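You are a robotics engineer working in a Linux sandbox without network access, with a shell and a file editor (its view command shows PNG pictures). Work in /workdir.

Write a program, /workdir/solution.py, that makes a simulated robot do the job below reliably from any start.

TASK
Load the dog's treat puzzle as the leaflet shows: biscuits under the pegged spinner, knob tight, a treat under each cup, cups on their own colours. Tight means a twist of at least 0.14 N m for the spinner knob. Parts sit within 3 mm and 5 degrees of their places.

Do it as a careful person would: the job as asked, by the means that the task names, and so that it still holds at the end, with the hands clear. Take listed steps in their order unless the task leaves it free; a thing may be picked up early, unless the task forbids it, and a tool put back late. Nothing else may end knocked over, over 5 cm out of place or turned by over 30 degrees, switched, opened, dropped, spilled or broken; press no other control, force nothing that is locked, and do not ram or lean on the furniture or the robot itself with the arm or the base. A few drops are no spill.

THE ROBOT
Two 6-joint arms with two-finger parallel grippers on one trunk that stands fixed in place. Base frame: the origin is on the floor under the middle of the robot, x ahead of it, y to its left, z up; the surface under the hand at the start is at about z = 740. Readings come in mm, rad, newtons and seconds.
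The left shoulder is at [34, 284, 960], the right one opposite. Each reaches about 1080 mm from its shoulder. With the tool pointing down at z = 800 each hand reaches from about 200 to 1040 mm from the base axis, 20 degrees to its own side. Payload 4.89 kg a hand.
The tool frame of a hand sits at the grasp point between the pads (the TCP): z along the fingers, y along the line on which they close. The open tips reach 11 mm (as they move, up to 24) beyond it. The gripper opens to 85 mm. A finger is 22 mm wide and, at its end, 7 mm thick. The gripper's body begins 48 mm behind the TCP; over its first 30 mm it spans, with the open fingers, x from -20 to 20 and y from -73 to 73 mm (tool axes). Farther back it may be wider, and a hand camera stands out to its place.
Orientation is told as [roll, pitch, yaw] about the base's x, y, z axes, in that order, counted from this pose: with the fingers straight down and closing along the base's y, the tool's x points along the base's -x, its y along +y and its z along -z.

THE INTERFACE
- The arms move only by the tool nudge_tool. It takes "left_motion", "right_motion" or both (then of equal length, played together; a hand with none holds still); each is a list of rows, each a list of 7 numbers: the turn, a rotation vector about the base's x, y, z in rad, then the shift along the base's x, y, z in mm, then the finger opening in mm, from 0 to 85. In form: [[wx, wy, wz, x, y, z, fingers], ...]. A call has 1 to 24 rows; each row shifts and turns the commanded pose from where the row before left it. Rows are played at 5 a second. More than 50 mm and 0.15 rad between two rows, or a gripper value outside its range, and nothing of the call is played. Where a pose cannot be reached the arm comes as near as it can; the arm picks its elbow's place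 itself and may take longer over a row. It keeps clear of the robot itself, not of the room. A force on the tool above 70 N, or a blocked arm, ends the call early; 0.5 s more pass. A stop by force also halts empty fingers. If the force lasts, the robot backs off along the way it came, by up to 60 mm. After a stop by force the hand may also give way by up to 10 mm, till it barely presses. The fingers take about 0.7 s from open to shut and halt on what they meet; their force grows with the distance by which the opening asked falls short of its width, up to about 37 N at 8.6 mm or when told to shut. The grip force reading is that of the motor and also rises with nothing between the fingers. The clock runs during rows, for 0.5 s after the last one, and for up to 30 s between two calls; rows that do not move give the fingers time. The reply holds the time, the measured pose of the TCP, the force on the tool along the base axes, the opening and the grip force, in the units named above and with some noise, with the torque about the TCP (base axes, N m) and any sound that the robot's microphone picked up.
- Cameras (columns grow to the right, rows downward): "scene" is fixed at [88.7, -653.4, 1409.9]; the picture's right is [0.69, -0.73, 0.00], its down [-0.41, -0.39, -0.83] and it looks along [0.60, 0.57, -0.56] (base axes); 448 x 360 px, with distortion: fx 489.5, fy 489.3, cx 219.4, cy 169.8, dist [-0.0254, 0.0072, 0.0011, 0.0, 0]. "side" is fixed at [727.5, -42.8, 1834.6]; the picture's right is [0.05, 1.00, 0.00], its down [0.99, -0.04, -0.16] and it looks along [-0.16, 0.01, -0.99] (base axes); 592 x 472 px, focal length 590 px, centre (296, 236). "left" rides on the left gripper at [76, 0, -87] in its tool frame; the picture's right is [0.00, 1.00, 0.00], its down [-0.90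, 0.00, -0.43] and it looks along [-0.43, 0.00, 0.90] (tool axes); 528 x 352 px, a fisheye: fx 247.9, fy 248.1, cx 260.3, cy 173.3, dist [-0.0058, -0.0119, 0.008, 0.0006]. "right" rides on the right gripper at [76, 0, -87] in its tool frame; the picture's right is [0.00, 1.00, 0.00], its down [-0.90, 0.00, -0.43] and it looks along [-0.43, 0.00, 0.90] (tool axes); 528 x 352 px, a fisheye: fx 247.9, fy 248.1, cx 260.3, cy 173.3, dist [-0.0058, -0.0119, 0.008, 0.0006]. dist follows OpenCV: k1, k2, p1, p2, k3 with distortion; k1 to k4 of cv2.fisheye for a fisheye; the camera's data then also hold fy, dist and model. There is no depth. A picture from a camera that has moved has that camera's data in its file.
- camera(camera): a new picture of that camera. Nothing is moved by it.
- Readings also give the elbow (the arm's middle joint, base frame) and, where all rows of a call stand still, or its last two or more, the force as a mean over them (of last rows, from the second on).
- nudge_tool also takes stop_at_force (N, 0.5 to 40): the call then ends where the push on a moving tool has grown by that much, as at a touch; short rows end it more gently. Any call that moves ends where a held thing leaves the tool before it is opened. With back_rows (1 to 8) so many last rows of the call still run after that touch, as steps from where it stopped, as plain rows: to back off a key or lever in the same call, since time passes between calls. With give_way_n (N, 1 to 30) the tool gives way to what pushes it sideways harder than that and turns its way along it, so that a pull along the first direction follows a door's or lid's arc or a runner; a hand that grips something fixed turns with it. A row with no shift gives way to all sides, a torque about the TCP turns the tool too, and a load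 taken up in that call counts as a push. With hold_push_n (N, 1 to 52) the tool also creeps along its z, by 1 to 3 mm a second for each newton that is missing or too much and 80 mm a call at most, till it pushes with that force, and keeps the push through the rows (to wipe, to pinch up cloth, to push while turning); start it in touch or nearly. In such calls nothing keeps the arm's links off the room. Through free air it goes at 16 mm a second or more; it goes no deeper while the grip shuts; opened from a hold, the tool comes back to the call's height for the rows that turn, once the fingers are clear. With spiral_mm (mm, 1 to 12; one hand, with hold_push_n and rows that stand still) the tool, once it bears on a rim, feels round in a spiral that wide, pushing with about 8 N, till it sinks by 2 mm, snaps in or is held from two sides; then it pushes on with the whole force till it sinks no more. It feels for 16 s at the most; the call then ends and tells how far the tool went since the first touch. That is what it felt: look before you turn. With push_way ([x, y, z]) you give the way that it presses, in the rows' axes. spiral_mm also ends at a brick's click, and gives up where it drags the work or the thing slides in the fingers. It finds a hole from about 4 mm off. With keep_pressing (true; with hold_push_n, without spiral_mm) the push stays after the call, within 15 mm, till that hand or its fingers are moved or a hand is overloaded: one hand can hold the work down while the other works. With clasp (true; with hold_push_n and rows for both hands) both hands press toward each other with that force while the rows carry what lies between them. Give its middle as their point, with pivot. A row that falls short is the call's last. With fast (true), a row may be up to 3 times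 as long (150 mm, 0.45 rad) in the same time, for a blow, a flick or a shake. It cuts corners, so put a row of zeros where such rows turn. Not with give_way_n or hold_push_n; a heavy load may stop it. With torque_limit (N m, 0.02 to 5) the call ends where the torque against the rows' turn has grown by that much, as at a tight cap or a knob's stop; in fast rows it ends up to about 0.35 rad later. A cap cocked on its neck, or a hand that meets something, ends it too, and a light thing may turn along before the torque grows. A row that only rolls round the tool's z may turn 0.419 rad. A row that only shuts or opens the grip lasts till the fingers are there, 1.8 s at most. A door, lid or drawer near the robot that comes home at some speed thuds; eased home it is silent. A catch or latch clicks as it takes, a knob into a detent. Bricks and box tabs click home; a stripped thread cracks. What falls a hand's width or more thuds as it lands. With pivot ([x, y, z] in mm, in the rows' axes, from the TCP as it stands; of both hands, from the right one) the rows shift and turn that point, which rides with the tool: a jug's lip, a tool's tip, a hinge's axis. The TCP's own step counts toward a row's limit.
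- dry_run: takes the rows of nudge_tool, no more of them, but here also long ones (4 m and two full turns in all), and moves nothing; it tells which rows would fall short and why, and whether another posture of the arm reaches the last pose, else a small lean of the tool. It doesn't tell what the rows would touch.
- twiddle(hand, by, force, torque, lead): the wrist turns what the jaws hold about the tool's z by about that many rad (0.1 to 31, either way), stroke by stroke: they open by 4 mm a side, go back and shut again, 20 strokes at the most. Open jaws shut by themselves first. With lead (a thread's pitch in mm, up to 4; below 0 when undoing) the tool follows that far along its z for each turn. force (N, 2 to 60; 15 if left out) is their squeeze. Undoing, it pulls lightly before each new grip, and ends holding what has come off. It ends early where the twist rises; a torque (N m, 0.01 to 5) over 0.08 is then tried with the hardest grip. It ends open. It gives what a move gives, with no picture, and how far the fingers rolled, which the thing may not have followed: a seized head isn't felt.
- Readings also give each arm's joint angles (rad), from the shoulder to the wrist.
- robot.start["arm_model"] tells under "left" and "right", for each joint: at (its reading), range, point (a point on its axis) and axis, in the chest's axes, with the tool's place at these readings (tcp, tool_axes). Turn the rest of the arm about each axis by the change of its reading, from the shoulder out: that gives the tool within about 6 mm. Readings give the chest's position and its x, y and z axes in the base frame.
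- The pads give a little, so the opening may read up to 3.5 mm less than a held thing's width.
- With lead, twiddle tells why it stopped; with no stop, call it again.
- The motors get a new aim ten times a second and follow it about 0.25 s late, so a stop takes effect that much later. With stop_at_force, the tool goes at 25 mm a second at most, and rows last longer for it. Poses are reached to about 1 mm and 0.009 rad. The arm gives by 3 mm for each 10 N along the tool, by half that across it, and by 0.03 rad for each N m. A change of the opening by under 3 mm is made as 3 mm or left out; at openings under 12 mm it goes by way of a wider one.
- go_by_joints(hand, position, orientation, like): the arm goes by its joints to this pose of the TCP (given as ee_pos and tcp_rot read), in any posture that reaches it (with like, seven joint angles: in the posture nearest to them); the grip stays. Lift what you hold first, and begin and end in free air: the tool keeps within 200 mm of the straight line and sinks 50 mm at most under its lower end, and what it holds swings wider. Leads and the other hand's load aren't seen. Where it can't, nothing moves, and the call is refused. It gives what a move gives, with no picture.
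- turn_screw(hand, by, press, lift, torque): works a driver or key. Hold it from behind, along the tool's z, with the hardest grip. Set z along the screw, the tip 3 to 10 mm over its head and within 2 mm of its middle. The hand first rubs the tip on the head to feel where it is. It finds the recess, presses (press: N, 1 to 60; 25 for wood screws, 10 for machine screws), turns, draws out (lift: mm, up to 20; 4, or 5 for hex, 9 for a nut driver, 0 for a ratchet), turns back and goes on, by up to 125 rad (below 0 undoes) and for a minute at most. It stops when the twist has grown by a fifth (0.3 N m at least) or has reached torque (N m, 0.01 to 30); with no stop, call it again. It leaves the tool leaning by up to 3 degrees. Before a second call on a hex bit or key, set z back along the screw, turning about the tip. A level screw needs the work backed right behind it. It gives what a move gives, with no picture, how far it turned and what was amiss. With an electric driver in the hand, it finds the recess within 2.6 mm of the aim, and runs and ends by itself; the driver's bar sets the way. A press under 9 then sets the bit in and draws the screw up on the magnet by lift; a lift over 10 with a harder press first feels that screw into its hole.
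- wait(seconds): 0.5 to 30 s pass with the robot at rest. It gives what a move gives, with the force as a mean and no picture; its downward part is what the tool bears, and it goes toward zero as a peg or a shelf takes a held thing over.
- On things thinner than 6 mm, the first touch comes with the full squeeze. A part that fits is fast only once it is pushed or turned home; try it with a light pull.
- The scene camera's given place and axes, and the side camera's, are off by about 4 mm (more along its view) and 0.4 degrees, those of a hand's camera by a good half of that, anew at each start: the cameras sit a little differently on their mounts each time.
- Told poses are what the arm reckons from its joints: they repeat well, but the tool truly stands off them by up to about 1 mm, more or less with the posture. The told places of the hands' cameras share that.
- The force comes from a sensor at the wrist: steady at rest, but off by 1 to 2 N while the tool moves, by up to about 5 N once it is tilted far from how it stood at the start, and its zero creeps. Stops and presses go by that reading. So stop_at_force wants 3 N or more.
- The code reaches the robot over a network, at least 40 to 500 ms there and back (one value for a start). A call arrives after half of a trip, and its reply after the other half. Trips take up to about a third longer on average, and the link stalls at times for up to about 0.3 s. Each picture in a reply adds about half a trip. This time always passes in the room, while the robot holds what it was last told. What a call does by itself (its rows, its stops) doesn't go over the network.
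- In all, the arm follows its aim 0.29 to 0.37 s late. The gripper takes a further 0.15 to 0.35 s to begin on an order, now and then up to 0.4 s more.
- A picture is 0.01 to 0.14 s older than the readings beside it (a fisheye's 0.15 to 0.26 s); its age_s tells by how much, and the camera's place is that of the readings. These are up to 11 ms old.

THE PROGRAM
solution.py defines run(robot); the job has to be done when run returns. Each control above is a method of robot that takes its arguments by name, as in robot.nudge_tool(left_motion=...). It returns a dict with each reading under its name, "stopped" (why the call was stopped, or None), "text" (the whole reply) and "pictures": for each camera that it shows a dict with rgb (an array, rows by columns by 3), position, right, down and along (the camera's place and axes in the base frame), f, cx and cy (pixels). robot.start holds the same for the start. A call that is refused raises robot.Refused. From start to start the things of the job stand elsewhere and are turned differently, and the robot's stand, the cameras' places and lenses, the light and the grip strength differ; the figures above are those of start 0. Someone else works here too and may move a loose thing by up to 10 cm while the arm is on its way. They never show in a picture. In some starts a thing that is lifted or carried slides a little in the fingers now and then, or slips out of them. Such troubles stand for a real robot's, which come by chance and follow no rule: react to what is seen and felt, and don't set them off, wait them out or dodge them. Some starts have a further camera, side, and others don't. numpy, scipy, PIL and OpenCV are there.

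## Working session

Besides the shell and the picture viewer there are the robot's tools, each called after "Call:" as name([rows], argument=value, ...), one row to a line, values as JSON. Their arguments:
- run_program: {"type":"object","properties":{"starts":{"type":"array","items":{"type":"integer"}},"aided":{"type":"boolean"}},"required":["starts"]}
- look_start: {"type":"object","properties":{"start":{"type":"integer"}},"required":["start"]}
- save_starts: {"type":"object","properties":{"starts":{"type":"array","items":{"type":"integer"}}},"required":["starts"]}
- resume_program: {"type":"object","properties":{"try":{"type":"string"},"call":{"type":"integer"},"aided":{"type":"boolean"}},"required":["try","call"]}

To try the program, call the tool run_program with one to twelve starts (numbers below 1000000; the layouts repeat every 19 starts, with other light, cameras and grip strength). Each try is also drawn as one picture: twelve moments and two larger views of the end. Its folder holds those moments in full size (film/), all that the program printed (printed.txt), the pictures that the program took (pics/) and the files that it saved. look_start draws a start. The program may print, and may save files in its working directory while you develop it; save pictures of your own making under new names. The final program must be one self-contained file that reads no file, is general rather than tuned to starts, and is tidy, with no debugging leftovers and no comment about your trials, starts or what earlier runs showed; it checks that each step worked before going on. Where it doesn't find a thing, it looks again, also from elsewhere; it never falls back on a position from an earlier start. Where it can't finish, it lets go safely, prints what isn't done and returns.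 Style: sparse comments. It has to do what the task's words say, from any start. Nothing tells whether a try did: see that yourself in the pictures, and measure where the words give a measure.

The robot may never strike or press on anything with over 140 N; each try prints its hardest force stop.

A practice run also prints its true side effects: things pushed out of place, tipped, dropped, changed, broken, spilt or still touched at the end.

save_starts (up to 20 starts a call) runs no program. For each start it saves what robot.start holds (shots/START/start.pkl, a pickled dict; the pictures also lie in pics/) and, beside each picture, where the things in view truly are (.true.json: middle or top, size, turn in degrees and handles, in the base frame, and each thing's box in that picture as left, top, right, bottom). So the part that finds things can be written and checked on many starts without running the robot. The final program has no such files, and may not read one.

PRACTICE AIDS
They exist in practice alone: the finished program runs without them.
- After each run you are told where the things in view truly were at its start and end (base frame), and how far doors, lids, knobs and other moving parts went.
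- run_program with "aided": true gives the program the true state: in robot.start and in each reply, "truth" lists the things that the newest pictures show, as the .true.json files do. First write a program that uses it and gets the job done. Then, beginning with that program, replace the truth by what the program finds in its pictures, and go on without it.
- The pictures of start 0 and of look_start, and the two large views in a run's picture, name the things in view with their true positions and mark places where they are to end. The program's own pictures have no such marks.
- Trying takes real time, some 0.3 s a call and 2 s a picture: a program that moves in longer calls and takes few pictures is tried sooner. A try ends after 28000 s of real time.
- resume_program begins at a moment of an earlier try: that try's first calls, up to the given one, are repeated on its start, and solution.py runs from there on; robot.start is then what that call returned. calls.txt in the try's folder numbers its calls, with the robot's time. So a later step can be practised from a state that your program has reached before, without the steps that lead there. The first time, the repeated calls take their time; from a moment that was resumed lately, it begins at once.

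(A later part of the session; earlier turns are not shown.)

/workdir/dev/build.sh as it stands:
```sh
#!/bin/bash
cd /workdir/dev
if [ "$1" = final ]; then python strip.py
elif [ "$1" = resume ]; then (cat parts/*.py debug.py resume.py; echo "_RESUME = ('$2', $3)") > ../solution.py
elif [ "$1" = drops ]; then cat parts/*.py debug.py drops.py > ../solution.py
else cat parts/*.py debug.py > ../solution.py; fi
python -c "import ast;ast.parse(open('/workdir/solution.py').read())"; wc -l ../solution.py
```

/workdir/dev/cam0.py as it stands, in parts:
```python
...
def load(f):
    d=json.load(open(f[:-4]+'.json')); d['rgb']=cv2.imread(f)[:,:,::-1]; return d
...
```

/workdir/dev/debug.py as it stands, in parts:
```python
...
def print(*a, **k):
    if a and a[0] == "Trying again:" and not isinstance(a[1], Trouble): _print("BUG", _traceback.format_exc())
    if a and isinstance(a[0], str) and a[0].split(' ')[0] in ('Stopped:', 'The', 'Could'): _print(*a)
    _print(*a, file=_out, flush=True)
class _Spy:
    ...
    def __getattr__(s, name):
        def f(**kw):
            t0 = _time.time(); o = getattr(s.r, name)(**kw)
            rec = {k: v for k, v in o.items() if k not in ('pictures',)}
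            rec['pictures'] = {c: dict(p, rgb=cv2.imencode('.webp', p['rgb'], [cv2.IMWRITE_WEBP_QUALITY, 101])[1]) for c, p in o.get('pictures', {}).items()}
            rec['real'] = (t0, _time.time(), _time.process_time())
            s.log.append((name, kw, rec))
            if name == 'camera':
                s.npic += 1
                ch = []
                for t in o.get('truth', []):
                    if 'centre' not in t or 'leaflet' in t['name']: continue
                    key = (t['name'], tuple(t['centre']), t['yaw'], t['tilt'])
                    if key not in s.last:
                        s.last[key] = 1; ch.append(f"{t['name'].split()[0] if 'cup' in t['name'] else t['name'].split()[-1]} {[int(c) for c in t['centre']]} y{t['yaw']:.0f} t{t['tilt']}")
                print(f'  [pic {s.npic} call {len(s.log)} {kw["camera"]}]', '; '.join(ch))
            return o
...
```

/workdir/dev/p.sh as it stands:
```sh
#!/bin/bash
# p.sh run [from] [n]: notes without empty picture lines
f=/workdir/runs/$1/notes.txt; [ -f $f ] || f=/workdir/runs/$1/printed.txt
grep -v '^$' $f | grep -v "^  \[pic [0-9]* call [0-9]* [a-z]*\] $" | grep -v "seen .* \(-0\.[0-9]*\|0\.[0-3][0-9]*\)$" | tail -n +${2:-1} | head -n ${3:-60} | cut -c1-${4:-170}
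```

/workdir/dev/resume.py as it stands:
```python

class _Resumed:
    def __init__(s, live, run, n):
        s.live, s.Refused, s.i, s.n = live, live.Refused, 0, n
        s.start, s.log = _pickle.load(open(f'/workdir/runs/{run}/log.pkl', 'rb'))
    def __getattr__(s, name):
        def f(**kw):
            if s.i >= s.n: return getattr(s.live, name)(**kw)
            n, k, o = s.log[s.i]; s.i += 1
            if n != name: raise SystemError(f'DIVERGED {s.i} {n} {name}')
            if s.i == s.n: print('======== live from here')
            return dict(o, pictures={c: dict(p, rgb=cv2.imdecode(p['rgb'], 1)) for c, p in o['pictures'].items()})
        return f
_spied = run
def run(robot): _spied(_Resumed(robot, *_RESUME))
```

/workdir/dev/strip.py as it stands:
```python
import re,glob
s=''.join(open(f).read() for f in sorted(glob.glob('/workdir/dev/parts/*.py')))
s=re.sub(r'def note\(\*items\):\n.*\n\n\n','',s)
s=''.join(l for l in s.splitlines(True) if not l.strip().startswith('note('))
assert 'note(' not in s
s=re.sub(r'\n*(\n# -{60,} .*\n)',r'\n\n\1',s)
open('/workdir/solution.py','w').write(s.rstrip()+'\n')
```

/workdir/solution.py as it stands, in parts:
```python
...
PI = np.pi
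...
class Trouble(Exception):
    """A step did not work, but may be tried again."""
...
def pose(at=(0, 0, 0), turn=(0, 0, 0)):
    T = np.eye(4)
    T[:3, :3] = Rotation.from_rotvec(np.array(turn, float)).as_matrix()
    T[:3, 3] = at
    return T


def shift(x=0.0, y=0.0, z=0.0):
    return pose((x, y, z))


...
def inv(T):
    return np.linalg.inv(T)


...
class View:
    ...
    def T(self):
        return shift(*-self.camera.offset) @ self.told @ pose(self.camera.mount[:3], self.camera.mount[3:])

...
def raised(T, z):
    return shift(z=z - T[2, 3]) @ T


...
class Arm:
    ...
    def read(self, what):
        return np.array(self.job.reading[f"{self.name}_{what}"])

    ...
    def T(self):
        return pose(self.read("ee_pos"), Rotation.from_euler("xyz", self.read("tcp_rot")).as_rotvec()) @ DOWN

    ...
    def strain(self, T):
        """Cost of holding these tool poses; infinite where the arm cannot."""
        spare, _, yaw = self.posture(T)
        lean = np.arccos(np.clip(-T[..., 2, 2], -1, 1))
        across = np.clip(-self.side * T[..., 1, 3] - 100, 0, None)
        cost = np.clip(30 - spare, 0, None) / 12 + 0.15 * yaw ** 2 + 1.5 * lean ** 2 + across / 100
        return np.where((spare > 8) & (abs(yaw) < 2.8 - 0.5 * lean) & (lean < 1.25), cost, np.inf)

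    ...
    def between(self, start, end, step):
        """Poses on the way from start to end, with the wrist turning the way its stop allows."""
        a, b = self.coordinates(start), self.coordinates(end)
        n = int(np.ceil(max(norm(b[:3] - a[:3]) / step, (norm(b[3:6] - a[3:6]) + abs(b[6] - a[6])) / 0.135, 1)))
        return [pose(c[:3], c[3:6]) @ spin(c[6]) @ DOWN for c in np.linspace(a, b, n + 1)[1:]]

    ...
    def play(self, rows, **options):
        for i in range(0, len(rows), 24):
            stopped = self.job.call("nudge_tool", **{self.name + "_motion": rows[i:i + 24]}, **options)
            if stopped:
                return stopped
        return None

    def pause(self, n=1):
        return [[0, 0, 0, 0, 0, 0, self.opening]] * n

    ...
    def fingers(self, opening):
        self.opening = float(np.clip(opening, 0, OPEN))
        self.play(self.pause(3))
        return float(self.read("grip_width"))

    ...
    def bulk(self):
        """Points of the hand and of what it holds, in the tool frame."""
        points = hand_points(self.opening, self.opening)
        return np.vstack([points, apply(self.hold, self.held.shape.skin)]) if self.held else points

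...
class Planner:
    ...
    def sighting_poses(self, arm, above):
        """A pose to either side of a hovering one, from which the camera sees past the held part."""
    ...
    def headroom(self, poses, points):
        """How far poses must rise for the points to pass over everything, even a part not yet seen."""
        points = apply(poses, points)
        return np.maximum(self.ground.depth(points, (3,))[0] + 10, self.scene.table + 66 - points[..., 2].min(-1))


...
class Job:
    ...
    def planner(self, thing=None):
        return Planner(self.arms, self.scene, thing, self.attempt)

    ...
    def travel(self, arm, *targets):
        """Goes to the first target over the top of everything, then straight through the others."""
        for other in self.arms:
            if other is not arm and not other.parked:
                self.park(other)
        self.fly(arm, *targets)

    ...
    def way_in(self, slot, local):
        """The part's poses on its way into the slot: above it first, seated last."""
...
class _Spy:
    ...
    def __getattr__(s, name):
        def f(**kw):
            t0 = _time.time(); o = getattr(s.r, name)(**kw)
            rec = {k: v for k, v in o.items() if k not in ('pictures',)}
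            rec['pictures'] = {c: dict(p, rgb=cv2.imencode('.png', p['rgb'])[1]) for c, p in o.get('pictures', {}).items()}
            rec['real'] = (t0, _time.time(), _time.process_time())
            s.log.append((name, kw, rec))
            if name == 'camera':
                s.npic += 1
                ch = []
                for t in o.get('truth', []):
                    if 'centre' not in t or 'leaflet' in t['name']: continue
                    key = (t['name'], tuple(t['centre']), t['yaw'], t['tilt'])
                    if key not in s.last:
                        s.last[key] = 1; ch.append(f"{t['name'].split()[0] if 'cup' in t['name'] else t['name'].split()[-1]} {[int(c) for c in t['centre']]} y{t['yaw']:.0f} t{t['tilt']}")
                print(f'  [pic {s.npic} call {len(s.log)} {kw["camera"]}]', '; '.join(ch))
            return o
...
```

```bash
cd /workdir/dev && cat > drops.py <<'E'

_aim = Job.take_aim
def _dropping(self, arm, slot, local):
    if not hasattr(self, '_rng'):
        self._rng = np.random.default_rng(int(abs(self.robot.start['left_ee_pos'][0] * 1000 + self.robot.start['right_ee_pos'][1] * 10)))
        self._todo = [s for s in self.scene.slots if self._rng.random() < 0.45]
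    if slot in self._todo:
        self._todo.remove(slot); r = self._rng
        end = self.planner().sighting_poses(arm, self.way_in(slot, local)[0] @ inv(arm.hold))[0]
        path = arm.between(arm.T, end, 10); T = path[int(r.uniform(0.15, 0.999) * len(path))]
        for _ in range(30):
            a = r.uniform(0, 2 * PI); G = pose(T[:3, 3], r.uniform(0, 1.1) * np.array([np.cos(a), np.sin(a), 0])) @ shift(*-T[:3, 3]) @ T
            G = shift(z=self.planner().headroom(G[None], arm.bulk())[0]) @ G
            if np.isfinite(arm.strain(G)): break
        else: G = raised(T, end[2, 3])
        self.travel(arm, G)
        o = arm.opening; arm.fingers(o + 22); arm.play(arm.pause(3)); arm.opening = o
        print('DROP', slot.kind, G[:3, 3], G[:3, 2])
        raise Trouble('test drop')
    return _aim(self, arm, slot, local)
Job.take_aim = _dropping
E
python - <<'E'
s=open('/workdir/dev/build.sh').read()
s=s.replace('else cat','elif [ "$1" = drops ]; then cat parts/*.py debug.py drops.py > ../solution.py\nelse cat')
open('/workdir/dev/build.sh','w').write(s)
s=open('/workdir/dev/debug.py').read()
s=s.replace("cv2.imencode('.png', p['rgb'])[1]","cv2.imencode('.webp', p['rgb'], [cv2.IMWRITE_WEBP_QUALITY, 101])[1]")
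open('/workdir/dev/debug.py','w').write(s)
E
python - <<'E'
import pickle,cv2,time,numpy as np
st,log=pickle.load(open('/workdir/runs/020_start37/log.pkl','rb'))
p=[o['pictures'][k['camera']]['rgb'] for n,k,o in log if n=='camera'][20]
im=cv2.imdecode(p,1); t=time.time(); w=cv2.imencode('.webp',im,[cv2.IMWRITE_WEBP_QUALITY,101])[1]; print(len(p),len(w),time.time()-t,(cv2.imdecode(w,1)==im).all())
E
du -sh /workdir/runs; df -h /workdir | tail -1
```

```text
255147 165722 0.14614224433898926 True
1.1G	/workdir/runs
/dev/vda        252G  3.1G   79G   4% /
```

```bash
cd /workdir/dev && ./build.sh drops
```

```text
1597 ../solution.py
```

Call:
run_program(starts=[57,58,59,60,61,62,63,64,65,66,67,68], aided=true)

```text
start 57: the program ran to its end; ended at 929 s after 444 calls; force stops 0; side effects: none; picture: runs/022_start57/film.png
truly, at the start (base frame, mm): treat puzzle base middle [690.0, -40.0, 775.0], turned -90.0 degrees; bone biscuit middle [562.0, -99.0, 756.0], turned 149.0 degrees; bone biscuit middle [675.0, 147.0, 756.0], turned -22.0 degrees; bone spinner middle [778.0, 268.0, 755.0], turned -32.0 degrees; lock peg middle [772.0, -321.0, 772.0], turned 71.0 degrees; round treat middle [652.0, -267.0, 756.0], turned 178.0 degrees; red paw cup middle [644.0, -350.0, 766.0], turned -5.0 degrees; round treat middle [540.0, -16.0, 756.0], turned 131.0 degrees; orange paw cup middle [753.0, -408.0, 766.0], turned -141.0 degrees; round treat middle [547.0, -295.0, 756.0], turned -47.0 degrees; blue paw cup middle [517.0, -165.0, 762.0], turned -33.0 degrees; spinner knob middle [759.0, 147.0, 759.0], turned -111.0 degrees; grey feeding mat middle [680.0, -40.0, 754.0], turned -90.0 degrees
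truly, at the end (base frame, mm): treat puzzle base middle [690.0, -40.0, 775.0], turned -90.0 degrees; bone biscuit middle [692.0, -56.0, 766.0], turned 179.0 degrees; bone biscuit middle [689.0, 56.0, 766.0], turned 180.0 degrees; bone spinner middle [690.0, -1.0, 783.0], turned -90.0 degrees; lock peg middle [690.0, -33.0, 787.0], turned 166.0 degrees; round treat middle [745.0, -139.0, 784.0], turned -166.0 degrees; red paw cup middle [643.0, -352.0, 766.0], turned -5.0 degrees; round treat middle [690.0, -136.0, 784.0], turned 117.0 degrees; orange paw cup middle [753.0, -408.0, 766.0], turned -141.0 degrees; round treat middle [635.0, -140.0, 784.0], turned -24.0 degrees; blue paw cup middle [832.0, -92.0, 767.0], turned -78.0 degrees; spinner knob middle [690.0, 0.0, 802.0], turned -75.0 degrees
Stopped: no blue was found. Not done: blue, orange, red.
calls 444 pics 140

start 58: the program ran to its end; ended at 1310 s after 568 calls; force stops 0; side effects: none; picture: runs/022_start58/film.png
truly, at the start (base frame, mm): treat puzzle base middle [835.0, 133.0, 775.0], turned -89.0 degrees; bone biscuit middle [685.0, 126.0, 756.0], turned 151.0 degrees; bone biscuit middle [714.0, 430.0, 756.0], turned -138.0 degrees; bone spinner middle [867.0, 468.0, 755.0], turned -166.0 degrees; lock peg middle [900.0, -228.0, 772.0], turned 59.0 degrees; round treat middle [748.0, -234.0, 756.0], turned 119.0 degrees; red paw cup middle [917.0, -120.0, 766.0], turned 41.0 degrees; round treat middle [771.0, -165.0, 756.0], turned 39.0 degrees; orange paw cup middle [668.0, -146.0, 762.0], turned 114.0 degrees; round treat middle [945.0, -228.0, 756.0], turned 114.0 degrees; blue paw cup middle [837.0, -230.0, 766.0], turned -2.0 degrees; spinner knob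 middle [696.0, 485.0, 759.0], turned -107.0 degrees; grey feeding mat middle [825.0, 133.0, 754.0], turned -89.0 degrees
truly, at the end (base frame, mm): treat puzzle base middle [835.0, 133.0, 775.0], turned -89.0 degrees; bone biscuit middle [833.0, 229.0, 766.0], turned 2.0 degrees; bone biscuit middle [836.0, 117.0, 766.0], turned -179.0 degrees; bone spinner middle [834.0, 172.0, 783.0], turned 91.0 degrees; lock peg middle [834.0, 140.0, 787.0], turned 140.0 degrees; round treat middle [837.0, 35.0, 784.0], turned 137.0 degrees; red paw cup middle [783.0, 34.0, 794.0], turned -89.0 degrees; round treat middle [895.0, 35.0, 784.0], turned -3.0 degrees; orange paw cup middle [838.0, 35.0, 794.0], turned -89.0 degrees; round treat middle [783.0, 35.0, 784.0], turned -92.0 degrees; blue paw cup middle [892.0, 36.0, 794.0], turned -89.0 degrees; spinner knob middle [834.0, 173.0, 802.0], turned -115.0 degrees
The puzzle is loaded.
calls 568 pics 161

start 59: the program ran to its end; ended at 880 s after 389 calls; force stops 0; side effects: none; picture: runs/022_start59/film.png
truly, at the start (base frame, mm): treat puzzle base middle [698.0, 93.0, 775.0], turned 90.0 degrees; bone biscuit middle [821.0, 324.0, 756.0], turned -133.0 degrees; bone biscuit middle [580.0, 283.0, 756.0], turned 115.0 degrees; bone spinner middle [728.0, 333.0, 755.0], turned -91.0 degrees; lock peg middle [798.0, -224.0, 772.0], turned 74.0 degrees; round treat middle [820.0, 118.0, 756.0], turned 29.0 degrees; red paw cup middle [720.0, -180.0, 766.0], turned -160.0 degrees; round treat middle [531.0, -230.0, 756.0], turned 171.0 degrees; orange paw cup middle [701.0, -93.0, 766.0], turned 97.0 degrees; round treat middle [648.0, -116.0, 756.0], turned -55.0 degrees; blue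 paw cup middle [755.0, -302.0, 766.0], turned -142.0 degrees; spinner knob middle [567.0, 80.0, 759.0], turned -153.0 degrees; grey feeding mat middle [679.0, 71.0, 754.0], turned -91.0 degrees
truly, at the end (base frame, mm): treat puzzle base middle [698.0, 93.0, 775.0], turned 89.0 degrees; bone biscuit middle [698.0, 110.0, 766.0], turned 179.0 degrees; bone biscuit middle [697.0, -3.0, 766.0], turned 0.0 degrees; bone spinner middle [698.0, 53.0, 783.0], turned 90.0 degrees; lock peg middle [698.0, 84.0, 787.0], turned 177.0 degrees; round treat middle [843.0, 151.0, 748.0], turned 24.0 degrees; red paw cup middle [720.0, -180.0, 766.0], turned -160.0 degrees; round treat middle [699.0, 190.0, 784.0], turned 171.0 degrees; orange paw cup middle [701.0, -93.0, 766.0], turned 97.0 degrees; round treat middle [645.0, 191.0, 784.0], turned -69.0 degrees; blue paw cup middle [755.0, -302.0, 766.0], turned -142.0 degrees; spinner knob middle [697.0, 53.0, 802.0], turned 150.0 degrees
Stopped: the treat could not be put in its place. Not done: treat, blue, orange, red.
calls 389 pics 137

start 60: the program ran to its end; ended at 1183 s after 511 calls; force stops 0; side effects: puzzle treat0 on the floor; picture: runs/022_start60/film.png
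truly, at the start (base frame, mm): treat puzzle base middle [841.0, 3.0, 775.0], turned -90.0 degrees; bone biscuit middle [791.0, 231.0, 756.0], turned -165.0 degrees; bone biscuit middle [956.0, 314.0, 756.0], turned -130.0 degrees; bone spinner middle [679.0, 214.0, 754.0], turned -92.0 degrees; lock peg middle [963.0, 134.0, 772.0], turned 178.0 degrees; round treat middle [687.0, -294.0, 756.0], turned 180.0 degrees; red paw cup middle [702.0, -102.0, 766.0], turned 72.0 degrees; round treat middle [902.0, -206.0, 756.0], turned -113.0 degrees; orange paw cup middle [717.0, -362.0, 766.0], turned 162.0 degrees; round treat middle [721.0, -10.0, 756.0], turned 37.0 degrees; blue paw cup middle [929.0, -327.0, 766.0], turned 35.0 degrees; spinner knob middle [713.0, 93.0, 759.0], turned 13.0 degrees
truly, at the end (base frame, mm): treat puzzle base middle [841.0, 3.0, 775.0], turned -90.0 degrees; bone biscuit middle [842.0, 101.0, 766.0], turned -178.0 degrees; bone biscuit middle [841.0, -13.0, 766.0], turned -179.0 degrees; bone spinner middle [841.0, 42.0, 783.0], turned -90.0 degrees; lock peg middle [841.0, 10.0, 787.0], turned -26.0 degrees; round treat middle [396.0, -155.0, 10.0], turned 40.0 degrees; red paw cup middle [702.0, -101.0, 766.0], turned 71.0 degrees; round treat middle [895.0, -94.0, 784.0], turned -128.0 degrees; orange paw cup middle [717.0, -362.0, 766.0], turned 162.0 degrees; round treat middle [840.0, -95.0, 784.0], turned 3.0 degrees; blue paw cup middle [929.0, -327.0, 766.0], turned 35.0 degrees; spinner knob middle [841.0, 43.0, 802.0], turned 1.0 degrees
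Stopped: no treat was found. Not done: treat, blue, orange, red.
calls 511 pics 155

start 61: the program ran to its end; ended at 1560 s after 735 calls; force stops 0; side effects: none; picture: runs/022_start61/film.png
truly, at the start (base frame, mm): treat puzzle base middle [790.0, 10.0, 775.0], turned -90.0 degrees; bone biscuit middle [923.0, -17.0, 756.0], turned -65.0 degrees; bone biscuit middle [667.0, 299.0, 756.0], turned -61.0 degrees; bone spinner middle [858.0, 265.0, 755.0], turned 3.0 degrees; lock peg middle [764.0, -266.0, 772.0], turned 137.0 degrees; round treat middle [671.0, -281.0, 756.0], turned 63.0 degrees; red paw cup middle [622.0, -369.0, 762.0], turned -134.0 degrees; round treat middle [623.0, -123.0, 750.0], turned -88.0 degrees; orange paw cup middle [614.0, -224.0, 762.0], turned 40.0 degrees; round treat middle [914.0, -285.0, 756.0], turned -34.0 degrees; blue paw cup middle [714.0, -175.0, 766.0], turned 78.0 degrees; spinner knob middle [669.0, 224.0, 759.0], turned -138.0 degrees; grey feeding mat middle [780.0, 10.0, 754.0], turned -90.0 degrees
truly, at the end (base frame, mm): treat puzzle base middle [791.0, 10.0, 775.0], turned -90.0 degrees; bone biscuit middle [790.0, 105.0, 766.0], turned -1.0 degrees; bone biscuit middle [790.0, -6.0, 766.0], turned 2.0 degrees; bone spinner middle [790.0, 50.0, 783.0], turned -88.0 degrees; lock peg middle [791.0, 18.0, 787.0], turned 55.0 degrees; round treat middle [788.0, -89.0, 784.0], turned 21.0 degrees; red paw cup middle [735.0, -88.0, 794.0], turned -90.0 degrees; round treat middle [736.0, -89.0, 784.0], turned -154.0 degrees; orange paw cup middle [790.0, -88.0, 794.0], turned -90.0 degrees; round treat middle [845.0, -91.0, 784.0], turned -109.0 degrees; blue paw cup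 middle [846.0, -89.0, 794.0], turned -89.0 degrees; spinner knob middle [791.0, 50.0, 802.0], turned -134.0 degrees
The puzzle is loaded.
calls 735 pics 203

start 62: the program ran to its end; ended at 1287 s after 579 calls; force stops 0; side effects: none; picture: runs/022_start62/film.png
truly, at the start (base frame, mm): treat puzzle base middle [790.0, 47.0, 775.0], turned -90.0 degrees; bone biscuit middle [633.0, 206.0, 755.0], turned -136.0 degrees; bone biscuit middle [704.0, 403.0, 756.0], turned 11.0 degrees; bone spinner middle [738.0, 283.0, 755.0], turned -102.0 degrees; lock peg middle [917.0, -99.0, 772.0], turned 0.0 degrees; round treat middle [915.0, -58.0, 756.0], turned -34.0 degrees; red paw cup middle [797.0, -310.0, 766.0], turned 60.0 degrees; round treat middle [621.0, 118.0, 750.0], turned -89.0 degrees; orange paw cup middle [778.0, -157.0, 766.0], turned 96.0 degrees; round treat middle [875.0, -296.0, 756.0], turned 49.0 degrees; blue paw cup middle [652.0, -273.0, 766.0], turned 32.0 degrees; spinner knob middle [916.0, 19.0, 759.0], turned 155.0 degrees; grey feeding mat middle [780.0, 47.0, 754.0], turned -90.0 degrees
truly, at the end (base frame, mm): treat puzzle base middle [791.0, 47.0, 775.0], turned -90.0 degrees; bone biscuit middle [790.0, 31.0, 766.0], turned -1.0 degrees; bone spinner middle [791.0, 87.0, 783.0], turned 90.0 degrees; lock peg middle [791.0, 55.0, 787.0], turned 74.0 degrees; round treat middle [845.0, -49.0, 784.0], turned -176.0 degrees; red paw cup middle [736.0, -50.0, 794.0], turned -90.0 degrees; round treat middle [735.0, -50.0, 784.0], turned -71.0 degrees; orange paw cup middle [789.0, -51.0, 794.0], turned -91.0 degrees; round treat middle [789.0, -50.0, 784.0], turned 62.0 degrees; blue paw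 cup middle [846.0, -51.0, 794.0], turned -90.0 degrees; spinner knob middle [791.0, 87.0, 802.0], turned 105.0 degrees
The puzzle is loaded.
calls 579 pics 164

start 63: the program ran to its end; ended at 962 s after 447 calls; force stops 0; side effects: none; picture: runs/022_start63/film.png
truly, at the start (base frame, mm): treat puzzle base middle [789.0, 68.0, 775.0], turned -90.0 degrees; bone biscuit middle [734.0, 442.0, 756.0], turned 25.0 degrees; bone biscuit middle [808.0, 253.0, 756.0], turned -29.0 degrees; bone spinner middle [900.0, 384.0, 755.0], turned -136.0 degrees; lock peg middle [750.0, -119.0, 772.0], turned 140.0 degrees; round treat middle [867.0, -292.0, 756.0], turned 135.0 degrees; red paw cup middle [919.0, -248.0, 766.0], turned -6.0 degrees; round treat middle [658.0, -88.0, 756.0], turned 114.0 degrees; orange paw cup middle [804.0, -128.0, 766.0], turned 79.0 degrees; round treat middle [805.0, -242.0, 756.0], turned -42.0 degrees; blue paw cup middle [620.0, 87.0, 763.0], turned 80.0 degrees; spinner knob middle [673.0, 391.0, 759.0], turned 32.0 degrees; grey feeding mat middle [779.0, 68.0, 754.0], turned -90.0 degrees
truly, at the end (base frame, mm): treat puzzle base middle [789.0, 69.0, 775.0], turned -90.0 degrees; bone biscuit middle [791.0, 164.0, 766.0], turned 179.0 degrees; bone spinner middle [790.0, 108.0, 783.0], turned 90.0 degrees; lock peg middle [790.0, 76.0, 787.0], turned -145.0 degrees; round treat middle [733.0, -29.0, 784.0], turned 139.0 degrees; red paw cup middle [734.0, -29.0, 794.0], turned -90.0 degrees; round treat middle [843.0, -28.0, 784.0], turned 114.0 degrees; orange paw cup middle [788.0, -29.0, 794.0], turned -89.0 degrees; round treat middle [788.0, -28.0, 784.0], turned -40.0 degrees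; blue paw cup middle [844.0, -30.0, 794.0], turned -91.0 degrees; spinner knob middle [789.0, 109.0, 802.0], turned -81.0 degrees
The puzzle is loaded.
calls 447 pics 131

start 64: the program ran to its end; ended at 2347 s after 1140 calls; force stops 0; side effects: none; picture: runs/022_start64/film.png
truly, at the start (base frame, mm): treat puzzle base middle [742.0, -85.0, 775.0], turned -91.0 degrees; bone biscuit middle [636.0, 288.0, 756.0], turned -15.0 degrees; bone biscuit middle [720.0, 154.0, 756.0], turned -142.0 degrees; bone spinner middle [806.0, 224.0, 755.0], turned 94.0 degrees; lock peg middle [590.0, -180.0, 772.0], turned 136.0 degrees; round treat middle [823.0, -404.0, 756.0], turned 180.0 degrees; red paw cup middle [859.0, -290.0, 766.0], turned 82.0 degrees; round treat middle [586.0, -402.0, 756.0], turned 135.0 degrees; orange paw cup middle [772.0, -317.0, 766.0], turned 5.0 degrees; round treat middle [736.0, -438.0, 756.0], turned -87.0 degrees; blue paw cup middle [639.0, -264.0, 766.0], turned -86.0 degrees; spinner knob middle [692.0, 92.0, 759.0], turned 77.0 degrees; grey feeding mat middle [732.0, -85.0, 754.0], turned -91.0 degrees
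truly, at the end (base frame, mm): treat puzzle base middle [742.0, -85.0, 775.0], turned -91.0 degrees; bone biscuit middle [741.0, 11.0, 766.0], turned -179.0 degrees; bone spinner middle [743.0, -44.0, 783.0], turned 89.0 degrees; lock peg middle [743.0, -76.0, 787.0], turned -147.0 degrees; round treat middle [885.0, -110.0, 750.0], turned -91.0 degrees; red paw cup middle [859.0, -290.0, 766.0], turned 82.0 degrees; round treat middle [741.0, -185.0, 784.0], turned 8.0 degrees; orange paw cup middle [772.0, -317.0, 766.0], turned 5.0 degrees; round treat middle [793.0, -182.0, 784.0], turned -44.0 degrees; blue paw cup middle [639.0, -264.0, 766.0], turned -86.0 degrees; spinner knob middle [742.0, -45.0, 802.0], turned 58.0 degrees
Stopped: the treat could not be put in its place. Not done: treat, blue, orange, red.
calls 1140 pics 320

start 65: the program ran to its end; ended at 508 s after 260 calls; force stops 0; side effects: puzzle knob on the floor; picture: runs/022_start65/film.png
truly, at the start (base frame, mm): treat puzzle base middle [792.0, -4.0, 775.0], turned -174.0 degrees; bone biscuit middle [702.0, 212.0, 756.0], turned 58.0 degrees; bone biscuit middle [678.0, 302.0, 754.0], turned -108.0 degrees; bone spinner middle [929.0, 274.0, 755.0], turned -102.0 degrees; lock peg middle [952.0, -306.0, 772.0], turned -31.0 degrees; round treat middle [694.0, -128.0, 756.0], turned 177.0 degrees; red paw cup middle [881.0, -205.0, 766.0], turned 0.0 degrees; round treat middle [883.0, -419.0, 756.0], turned 9.0 degrees; orange paw cup middle [829.0, -330.0, 766.0], turned 161.0 degrees; round treat middle [885.0, -365.0, 756.0], turned 144.0 degrees; blue paw cup middle [680.0, -427.0, 762.0], turned -69.0 degrees; spinner knob middle [794.0, 289.0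, 759.0], turned 144.0 degrees
truly, at the end (base frame, mm): treat puzzle base middle [792.0, -4.0, 775.0], turned -175.0 degrees; bone biscuit middle [886.0, 6.0, 766.0], turned 96.0 degrees; bone biscuit middle [777.0, -7.0, 766.0], turned -86.0 degrees; bone spinner middle [832.0, -1.0, 783.0], turned -174.0 degrees; lock peg middle [952.0, -306.0, 772.0], turned -31.0 degrees; round treat middle [694.0, -128.0, 756.0], turned 177.0 degrees; red paw cup middle [881.0, -205.0, 766.0], turned 0.0 degrees; round treat middle [883.0, -419.0, 756.0], turned 9.0 degrees; orange paw cup middle [829.0, -330.0, 766.0], turned 161.0 degrees; round treat middle [885.0, -365.0, 756.0], turned 144.0 degrees; blue paw cup middle [680.0, -427.0, 762.0], turned -69.0 degrees; spinner knob middle [2614.0, 466.0, 15.0], turned 89.0 degrees
Stopped: no knob was found. Not done: knob, peg, treat, treat, treat, blue, orange, red.
calls 260 pics 91

start 66: the program ran to its end; ended at 643 s after 274 calls; force stops 0; side effects: puzzle peg on the floor; picture: runs/022_start66/film.png
truly, at the start (base frame, mm): treat puzzle base middle [797.0, 26.0, 775.0], turned -89.0 degrees; bone biscuit middle [652.0, 182.0, 756.0], turned -70.0 degrees; bone biscuit middle [630.0, 251.0, 753.0], turned -125.0 degrees; bone spinner middle [774.0, 347.0, 755.0], turned 156.0 degrees; lock peg middle [654.0, -22.0, 772.0], turned -41.0 degrees; round treat middle [825.0, -240.0, 756.0], turned 110.0 degrees; red paw cup middle [654.0, -295.0, 766.0], turned 56.0 degrees; round treat middle [854.0, -303.0, 756.0], turned -23.0 degrees; orange paw cup middle [925.0, -239.0, 766.0], turned -54.0 degrees; round treat middle [732.0, -165.0, 756.0], turned 77.0 degrees; blue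 paw cup middle [634.0, 30.0, 764.0], turned 11.0 degrees; spinner knob middle [729.0, 242.0, 759.0], turned -129.0 degrees; grey feeding mat middle [787.0, 26.0, 754.0], turned -89.0 degrees
truly, at the end (base frame, mm): treat puzzle base middle [797.0, 26.0, 775.0], turned -89.0 degrees; bone biscuit middle [797.0, 121.0, 766.0], turned -179.0 degrees; bone biscuit middle [797.0, 10.0, 766.0], turned 1.0 degrees; bone spinner middle [796.0, 66.0, 783.0], turned 91.0 degrees; lock peg middle [638.0, -188.0, 8.0], turned 55.0 degrees; round treat middle [825.0, -240.0, 756.0], turned 110.0 degrees; red paw cup middle [654.0, -295.0, 766.0], turned 56.0 degrees; round treat middle [854.0, -303.0, 756.0], turned -23.0 degrees; orange paw cup middle [925.0, -239.0, 766.0], turned -54.0 degrees; round treat middle [732.0, -165.0, 756.0], turned 77.0 degrees; blue paw cup middle [634.0, 30.0, 764.0], turned 12.0 degrees; spinner knob middle [796.0, 66.0, 802.0], turned 167.0 degrees
Stopped: no peg was found. Not done: peg, treat, treat, treat, blue, orange, red.
calls 274 pics 93

start 67: the program ran to its end; ended at 936 s after 449 calls; force stops 0; side effects: puzzle treat0 on the floor; picture: runs/022_start67/film.png
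truly, at the start (base frame, mm): treat puzzle base middle [790.0, 10.0, 775.0], turned -90.0 degrees; bone biscuit middle [888.0, 273.0, 756.0], turned -83.0 degrees; bone biscuit middle [629.0, 296.0, 754.0], turned 115.0 degrees; bone spinner middle [825.0, 272.0, 755.0], turned -90.0 degrees; lock peg middle [628.0, -310.0, 764.0], turned 168.0 degrees; round treat middle [641.0, -357.0, 756.0], turned 140.0 degrees; red paw cup middle [758.0, -272.0, 766.0], turned -147.0 degrees; round treat middle [638.0, 16.0, 756.0], turned 30.0 degrees; orange paw cup middle [627.0, -156.0, 764.0], turned -110.0 degrees; round treat middle [839.0, -359.0, 756.0], turned 115.0 degrees; blue paw cup middle [830.0, -307.0, 766.0], turned -93.0 degrees; spinner knob middle [720.0, 364.0, 759.0], turned -50.0 degrees; grey feeding mat middle [780.0, 10.0, 754.0], turned -90.0 degrees
truly, at the end (base frame, mm): treat puzzle base middle [790.0, 10.0, 775.0], turned -90.0 degrees; bone biscuit middle [791.0, 106.0, 766.0], turned 0.0 degrees; bone biscuit middle [790.0, -7.0, 766.0], turned 0.0 degrees; bone spinner middle [790.0, 50.0, 783.0], turned -91.0 degrees; lock peg middle [791.0, 18.0, 787.0], turned 77.0 degrees; red paw cup middle [758.0, -272.0, 766.0], turned -147.0 degrees; round treat middle [845.0, -88.0, 784.0], turned 35.0 degrees; orange paw cup middle [627.0, -156.0, 764.0], turned -110.0 degrees; round treat middle [792.0, -87.0, 784.0], turned 31.0 degrees; blue paw cup middle [830.0, -307.0, 766.0], turned -93.0 degrees; spinner knob middle [790.0, 50.0, 802.0], turned -136.0 degrees
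Stopped: no treat was found. Not done: treat, blue, orange, red.
calls 449 pics 142

start 68: the program ran to its end; ended at 1168 s after 533 calls; force stops 0; side effects: none; picture: runs/022_start68/film.png
truly, at the start (base frame, mm): treat puzzle base middle [787.0, -98.0, 775.0], turned -92.0 degrees; bone biscuit middle [646.0, 175.0, 756.0], turned 139.0 degrees; bone biscuit middle [745.0, 174.0, 756.0], turned 24.0 degrees; bone spinner middle [832.0, 207.0, 755.0], turned -93.0 degrees; lock peg middle [817.0, -410.0, 772.0], turned 97.0 degrees; round treat middle [893.0, -403.0, 756.0], turned -140.0 degrees; red paw cup middle [850.0, -471.0, 766.0], turned 52.0 degrees; round treat middle [641.0, -410.0, 756.0], turned 38.0 degrees; orange paw cup middle [893.0, -351.0, 766.0], turned 72.0 degrees; round treat middle [727.0, -452.0, 756.0], turned -15.0 degrees; blue paw cup middle [653.0, -216.0, 766.0], turned -27.0 degrees; spinner knob middle [911.0, 182.0, 759.0], turned 103.0 degrees; grey feeding mat middle [777.0, -97.0, 754.0], turned -92.0 degrees
truly, at the end (base frame, mm): treat puzzle base middle [786.0, -98.0, 775.0], turned -92.0 degrees; bone biscuit middle [785.0, -114.0, 766.0], turned 177.0 degrees; bone biscuit middle [790.0, -2.0, 766.0], turned -3.0 degrees; bone spinner middle [788.0, -58.0, 783.0], turned -92.0 degrees; lock peg middle [787.0, -90.0, 787.0], turned -161.0 degrees; round treat middle [729.0, -196.0, 784.0], turned 80.0 degrees; red paw cup middle [850.0, -471.0, 766.0], turned 52.0 degrees; round treat middle [783.0, -196.0, 784.0], turned 107.0 degrees; orange paw cup middle [1020.0, -364.0, 761.0], turned 55.0 degrees; round treat middle [839.0, -196.0, 784.0], turned 17.0 degrees;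 blue paw cup middle [838.0, -197.0, 794.0], turned -91.0 degrees; spinner knob middle [788.0, -58.0, 802.0], turned 42.0 degrees
Stopped: no orange was found. Not done: orange, red.
calls 533 pics 166
```

```bash
cd /workdir; for r in 57 58 59 60 61 62 63 64 65 66 67 68; do echo "== $r"; grep -A3 "^DROP" runs/022_start$r/notes.txt | grep -E "DROP|pic" | sed -e 's/  \[pic [0-9]* call \([0-9]*\) [a-z]*\]/ -> @\1/' | tr -d '\n' | sed -e 's/DROP/\n/g' -e 's/  */ /g' | cut -c1-150; echo; grep -E "Trying" runs/022_start$r/notes.txt | grep -v "test drop" | cut -c14-90 | uniq -c | tr '\n' ';'; echo; done
```

```text
== 57

 biscuit [605.91 -47.73 844.62] [ 0.75 -0.36 -0.55] -> @87 biscuit [639, -47, 784] y-174 t0
 knob [736.17 64.26 837.33] [ 0.19 0.13 -0.97] -> @164 knob [752, 70, 787] y-112 t0
 treat [ 613.58 -163.83 835.69] [ 0.46 -0.73 -0.51] -> @294 red [643, -352, 766] y-5 t0; treat [681, -307, 758] y-140 t90
 blue [ 805.35 -111.64 844.02] [ 0.37 0.71 -0.6 ] -> @363 blue [832, -92, 767] y-78 t49


== 58

 biscuit [711.11 143.63 840.74] [-0.57 0.25 -0.78] -> @54 biscuit [697, 144, 756] y150 t0
 knob [758.37 340.08 835.15] [-0.09 -0.03 -1. ] -> @161 knob [712, 326, 759] y-29 t180
 treat [867.94 4.93 834.56] [ 0.77 0.1 -0.63] -> @285 treat [901, -32, 756] y-65 t180
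 treat [853.6 -13.14 834.35] [ 0.67 -0.1 -0.73] -> @358 treat [853, -190, 758] y-109 t90; blue [836, -231, 766] y-2 t0
 orange [712.93 -61.92 844.83] [ 0.37 -0.56 -0.74] -> @487 orange [723, -75, 766] y-161 t0
 red [848.12 -82.61 843.4 ] [ 0.7 -0.4 -0.6] -> @531 red [870, -88, 766] y-71 t0


== 59

 peg [685.82 23.67 872.28] [ 0.04 0.48 -0.88] -> @158 peg [548, 8, 756] y-178 t90
 treat [716.83 120.4 834.99] [ 0.67 0.09 -0.73] -> @218 treat [843, 151, 748] y24 t0

     14  no way to get at the treat;
== 60

 biscuit [782.69 91.55 842.4 ] [ 0.37 0.44 -0.82] -> @54 
 spinner [762.75 30.75 848.76] [ 0.19 -0.04 -0.98] -> @135 spinner [765, 27, 783] y-93 t0
 knob [800.09 97.17 836.36] [ 0.1 -0.02 -0.99] -> @179 knob [766, 66, 787] y-113 t180
 peg [787.57 -26.17 853.29] [ 0.03 0.27 -0.96] -> @268 peg [734, -37, 756] y-13 t90; treat [721, -10, 756] y38 t0
 treat [ 768.13 -124.47 838.94] [-0.33 -0.21 -0.92] -> @438 treat [396, -155, 10] y40 t90; red [702, -101, 766] y71 t0


== 61

 biscuit [706.55 76.62 840.8 ] [ 0.02 -0.77 -0.63] -> @80 biscuit [690, 52, 758] y-100 t90
 peg [736.31 3.4 852.58] [-0.53 0.13 -0.84] -> @440 peg [720, -9, 784] y-134 t90
 treat [ 895.02 -209.86 839.86] [ 0.09 -0.22 -0.97] -> @488 treat [963, -290, 748] y-34 t0
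 treat [804.3 -44.13 839.15] [ 0.14 0.25 -0.96] -> @566 treat [853, -43, 784] y63 t180
 blue [ 763.75 -158.24 848.64] [ 0.18 0.03 -0.98] -> @634 blue [770, -158, 766] y-17 t0
 orange [830.99 -96.54 860.66] [ 0. 0.23 -0.97] -> @676 treat [788, -89, 784] y21 t180; orange [833, -38, 796] y61 t91; blue [846, -89, 794] y-89 t0

      1  the biscuit stays behind;      1  the knob did not run down its thread;      1  the knob does not go into its place;      1  the knob did not run down its thread;      1  the knob has slid in the fingers;
== 62

 biscuit [716.04 112.63 836.62] [-0.08 -0.7 -0.71] -> @54 biscuit [606, 83, 750] y56 t90
 treat [877.19 3.4 844.45] [ 0.74 0.32 -0.6 ] -> @282 treat [936, 21, 748] y-167 t180
 treat [717.32 134.33 840.32] [-0.1 0. -1. ] -> @446 treat [660, 137, 756] y-22 t180
 blue [ 734.74 -204.98 849.34] [-0.66 0.1 -0.75] -> @497 blue [710, -211, 766] y-26 t0


== 63

 biscuit [760.42 172.93 843.85] [-0.39 -0.51 -0.76] -> @54 biscuit [753, 159, 784] y-116 t0
 biscuit [731.38 283.71 844.15] [ 0.4 0.32 -0.86] -> @98 biscuit [740, 291, 756] y-24 t0
 spinner [825.98 246.03 839.43] [-0.07 -0.21 -0.98] -> @141 spinner [832, 247, 755] y176 t0
 knob [734.58 87.99 837.81] [ 0.2 -0.19 -0.96] -> @186 spinner [790, 108, 783] y90 t0; knob [746, 76, 787] y-48 t0
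 treat [ 814.74 -126.58 856.19] [ 0.77 0.4 -0.5 ] -> @318 treat [839, -98, 758] y-87 t90

      1  the fingers met something beside the treat;
== 64

 biscuit [700.73 60.5 844.49] [ 0.44 0.33 -0.83] -> @54 biscuit [694, 64, 758] y-180 t90
 treat [ 823.45 -113.3 836.37] [ 0.64 -0.24 -0.73] -> @269 treat [890, -120, 750] y-93 t90
 treat [ 644.01 -310.6 838.81] [ 0.07 -0.05 -1. ] -> @565 treat [668, -294, 756] y119 t180

      1  the spinner has slid in the fingers;      1  left arm: stopped in row 6 (left hand): the held thing left the tool; the co;      1  the treat slipped out;      1  the treat stays behind;
== 65

 biscuit [763.16 140.62 843.54] [ 0.79 0.09 -0.6 ] -> @103 biscuit [781, 137, 758] y-79 t90
 knob [790.99 33.24 843.99] [ 0.59 -0.55 -0.59] -> @188 knob [1398, 341, 755] y-161 t90

      1  the biscuit has moved;
== 66

 biscuit [640.33 195.52 841.03] [ 0.28 -0.05 -0.96] -> @78 biscuit [652, 207, 756] y9 t180
 spinner [748.83 126.19 865.91] [-0.18 -0.51 -0.84] -> @130 spinner [723, 110, 783] y120 t0
 peg [686.68 -18.1 856.8 ] [ 0.1 0.37 -0.93] -> @202 peg [638, -188, 8] y55 t90; blue [634, 30, 764] y12 t22


== 67

 biscuit [794.1 147.4 840.34] [-0.1 0.62 -0.78] -> @54 biscuit [866, 188, 758] y48 t90
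 biscuit [721.35 -23.66 842.77] [ 0.8 0.13 -0.58] -> @126 biscuit [746, -15, 784] y27 t0
 peg [727.5 53.43 849.99] [ 0.81 0.33 -0.48] -> @229 peg [706, 34, 784] y-176 t90
 treat [838.15 -19.04 839.12] [-0.1 -0.01 -1. ] -> @282 treat [844, -25, 784] y-2 t0
 treat [820.73 -67.39 839.64] [ 0.16 0.2 -0.97] -> @328 treat [875, -41, 784] y85 t180
 treat [ 687.17 -229.67 839.55] [-0.23 0. -0.97] -> @374 treat [603, -560, 10] y-85 t90


== 68

 spinner [767.76 20.42 871.06] [ 0.64 0.4 -0.65] -> @120 spinner [786, 58, 778] y-78 t17
 knob [800.53 80.38 839.62] [ 0.81 0.07 -0.58] -> @186 knob [831, 87, 759] y39 t0
 treat [ 797.05 -290.59 837.1 ] [-0.42 -0.56 -0.72] -> @261 treat [802, -327, 756] y51 t180
 treat [ 793.06 -160.4 836.27] [-0.14 0.63 -0.76] -> @306 treat [787, -151, 786] y-8 t90
 treat [ 766.57 -142.74 834.56] [-0.08 0.75 -0.66] -> @372 treat [770, -131, 798] y104 t180
 blue [ 728.13 -202.72 847.14] [ 0.09 0.01 -1. ] -> @417 treat [729, -196, 784] y80 t180; blue [728, -194, 794] y-44 t0
 orange [ 883.26 -309.02 847.84] [ 0.22 0.25 -0.94] -> @460 orange [1020, -364, 761] y55 t91

      1  the knob has moved;
```

```bash
cd /workdir/dev && cat > pics2.py <<'E'
import sys,pickle,cv2,numpy as np
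ims=[]
for a in sys.argv[1:]:
    run,calls=a.split(':'); st,log=pickle.load(open(f'/workdir/runs/{run}/log.pkl','rb'))
    for c in map(int,calls.split(',')):
        while log[c-1][0]!='camera': c+=1
        n,kw,o=log[c-1]
        im=cv2.imdecode(o['pictures'][kw['camera']]['rgb'],1)[:,:,::-1].copy(); cv2.putText(im,f'{run[-2:]} {c}',(5,20),0,.6,(255,255,255),2); ims.append(im)
while len(ims)%3: ims.append(0*ims[0])
cv2.imwrite('/workdir/v/a.png',np.vstack([np.hstack(ims[i:i+3]) for i in range(0,len(ims),3)]))
E
python pics2.py 022_start57:364,367,369 022_start59:226,228,230 022_start64:277,290,300 022_start68:470,478,480; cd ..; dev/p.sh 022_start57 1 10000 | grep -A14 "DROP blue" | cut -c1-130;  dev/p.sh 022_start59 1 10000 | grep -A14 "DROP treat" | cut -c1-130; dev/p.sh 022_start64 1 10000 | grep -A50 "DROP treat \[ 823" | cut -c1-130
```

```text
DROP blue [ 805.35 -111.64  844.02] [ 0.37  0.71 -0.6 ]
Trying again: test drop
  [pic 104 call 363 right] blue [832, -92, 767] y-78 t49
hold blue 0.0 [-0.  0.  0.] [-0.  0.  0.] 0.0
wide blue 0.0 [-0.  0.  0.] [-0.  0.  0.]
base 0.9 [-0.43 -0.35  0.12] -0.01
seated blue 0.19 [ 3.   -1.06  0.14] [0.8  0.29 6.31]
  seen blue [830.2  -92.88 767.76] -0.65 0.61
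  seen blue [829.74 -95.52 769.96] -0.11 0.52
  seen blue [830.23 -92.   769.38] -0.11 0.41
  seen blue [832.36 -93.1  767.78] 0.64 0.83
Stopped: no blue was found. Not done: blue, orange, red.
DROP treat [716.83 120.4  834.99] [ 0.67  0.09 -0.73]
Trying again: test drop
  [pic 65 call 218 left] treat [843, 151, 748] y24 t0
hold treat 0.0 [ 0.  0. -0.] [-0. -0. -0.] 0.0
wide treat 0.0 [ 0.71 -0.14  6.54] [ 0.01 -0.96  0.  ]
base 0.91 [ 0.05 -0.28  0.02] -0.03
seated treat 0.0 [0. 0. 0.] [ 0. -0. -0.]
  seen treat [842.87 150.88 748.24] 1.0 0.87
  seen treat [842.44 150.73 748.74] 1.0 0.93
Trying again: no way to get at the treat
base 0.9 [-0.12  0.12  0.07] 0.04
seated treat 0.0 [0. 0. 0.] [0. 0. 0.]
  seen treat [842.62 150.86 748.35] 1.0 0.92
Trying again: no way to get at the treat
base 0.89 [0.07 0.1  0.14] 0.0
DROP treat [ 823.45 -113.3   836.37] [ 0.64 -0.24 -0.73]
Trying again: test drop
  [pic 88 call 269 right] treat [890, -120, 750] y-93 t90
hold treat 0.0 [ 0. -0.  0.] [ 0.  0. -0.] 0.1
wide treat 0.0 [ 0. -0.  0.] [ 0.  0. -0.]
base 0.89 [-0.39 -0.01 -0.28] -0.15
seated treat 0.0 [ 0. -0. -0.] [-0.  0.  0.]
  seen treat [ 890.71 -119.42  748.84] 0.11 0.79
  seen treat [ 889.06 -119.57  749.62] 0.03 0.77
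drag touch -1.16 [-0.1  0.9  1.8]
  [pic 93 call 286 right] treat [886, -114, 750] y-92 t90
  seen treat [ 885.39 -113.51  750.49] 0.21 0.72
drag touch -2.77 [0.1 0.8 1.3]
  [pic 95 call 295 right] treat [885, -110, 750] y-91 t90
  seen treat [ 885.34 -109.33  750.06] 0.24 0.69
drag touch -2.58 [0.4 0.2 2.1]
  [pic 97 call 304 right] treat [886, -106, 750] y91 t90
  seen treat [ 884.61 -105.29  751.35] 0.19 0.66
drag touch -2.86 [-0.1  0.4  0.7]
  [pic 99 call 313 right] treat [886, -102, 750] y91 t90
  seen treat [ 884.99 -101.44  750.53] 0.19 0.79
drag touch -2.76 [-0.1  0.2  0.5]
  [pic 101 call 322 right] treat [886, -98, 750] y91 t90
base 0.89 [ 0.02 -0.15 -0.04] 0.02
seated treat 0.0 [0. 0. 0.] [ 0. -0.  0.]
base 0.91 [0.43 0.18 0.43] 0.13
seated treat 0.0 [ 0. -0. -0.] [ 0. -0.  0.]
  seen treat [885.52 -97.68 750.81] 0.89 0.72
move treat right 8.05 direct 20 False [ 4.48  0.   26.52] [-0.43  0.   -0.9 ]
pregrasp treat 0.64 [ 0.18 -0.21  0.  ] 0.51
grip treat 0.8 19.2 [ 0.47  0.05 -0.08] 0.2
  [pic 108 call 341 right] treat [886, -98, 750] y88 t90
along treat 0.43 0.0 0.0
pregrasp treat 0.66 [0.28 0.25 0.  ] 0.13
grip treat 1.0 19.2 [-0.36  0.57 -0.86] 0.1
along treat 0.5 0.0 0.1
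pregrasp treat 0.62 [ 0.08 -0.56  0.  ] 0.38
grip treat 1.4 19.2 [ 0.03 -0.12  0.55] 0.0
  [pic 112 call 359 right] treat [886, -99, 750] y86 t90
along treat 0.37 0.0 0.0
hold treat 0.0 [0. 0. 0.] [-0. -0.  0.] 0.0
wide treat 0.0 [0. 0. 0.] [-0. -0.  0.]
Trying again: the treat slipped out
base 0.9 [ 0.16 -0.05 -0.16] 0.03
seated treat 0.0 [0. 0. 0.] [-0. -0. -0.]
  seen treat [885.87 -98.24 750.02] 0.87 0.76
  seen treat [ 735.81 -437.21  756.4 ] 1.0 0.91
move treat right 4.18 direct 20 True [ 0.    0.   24.32] [ 0.  0. -1.]
pregrasp treat 0.91 [ 0.12 -0.38 -0.  ] -0.46
grip treat 0.8 19.6 [ 0.07  0.28 -0.41] 1.9
  [pic 119 call 378 right] treat [736, -438, 778] y-87 t0
```

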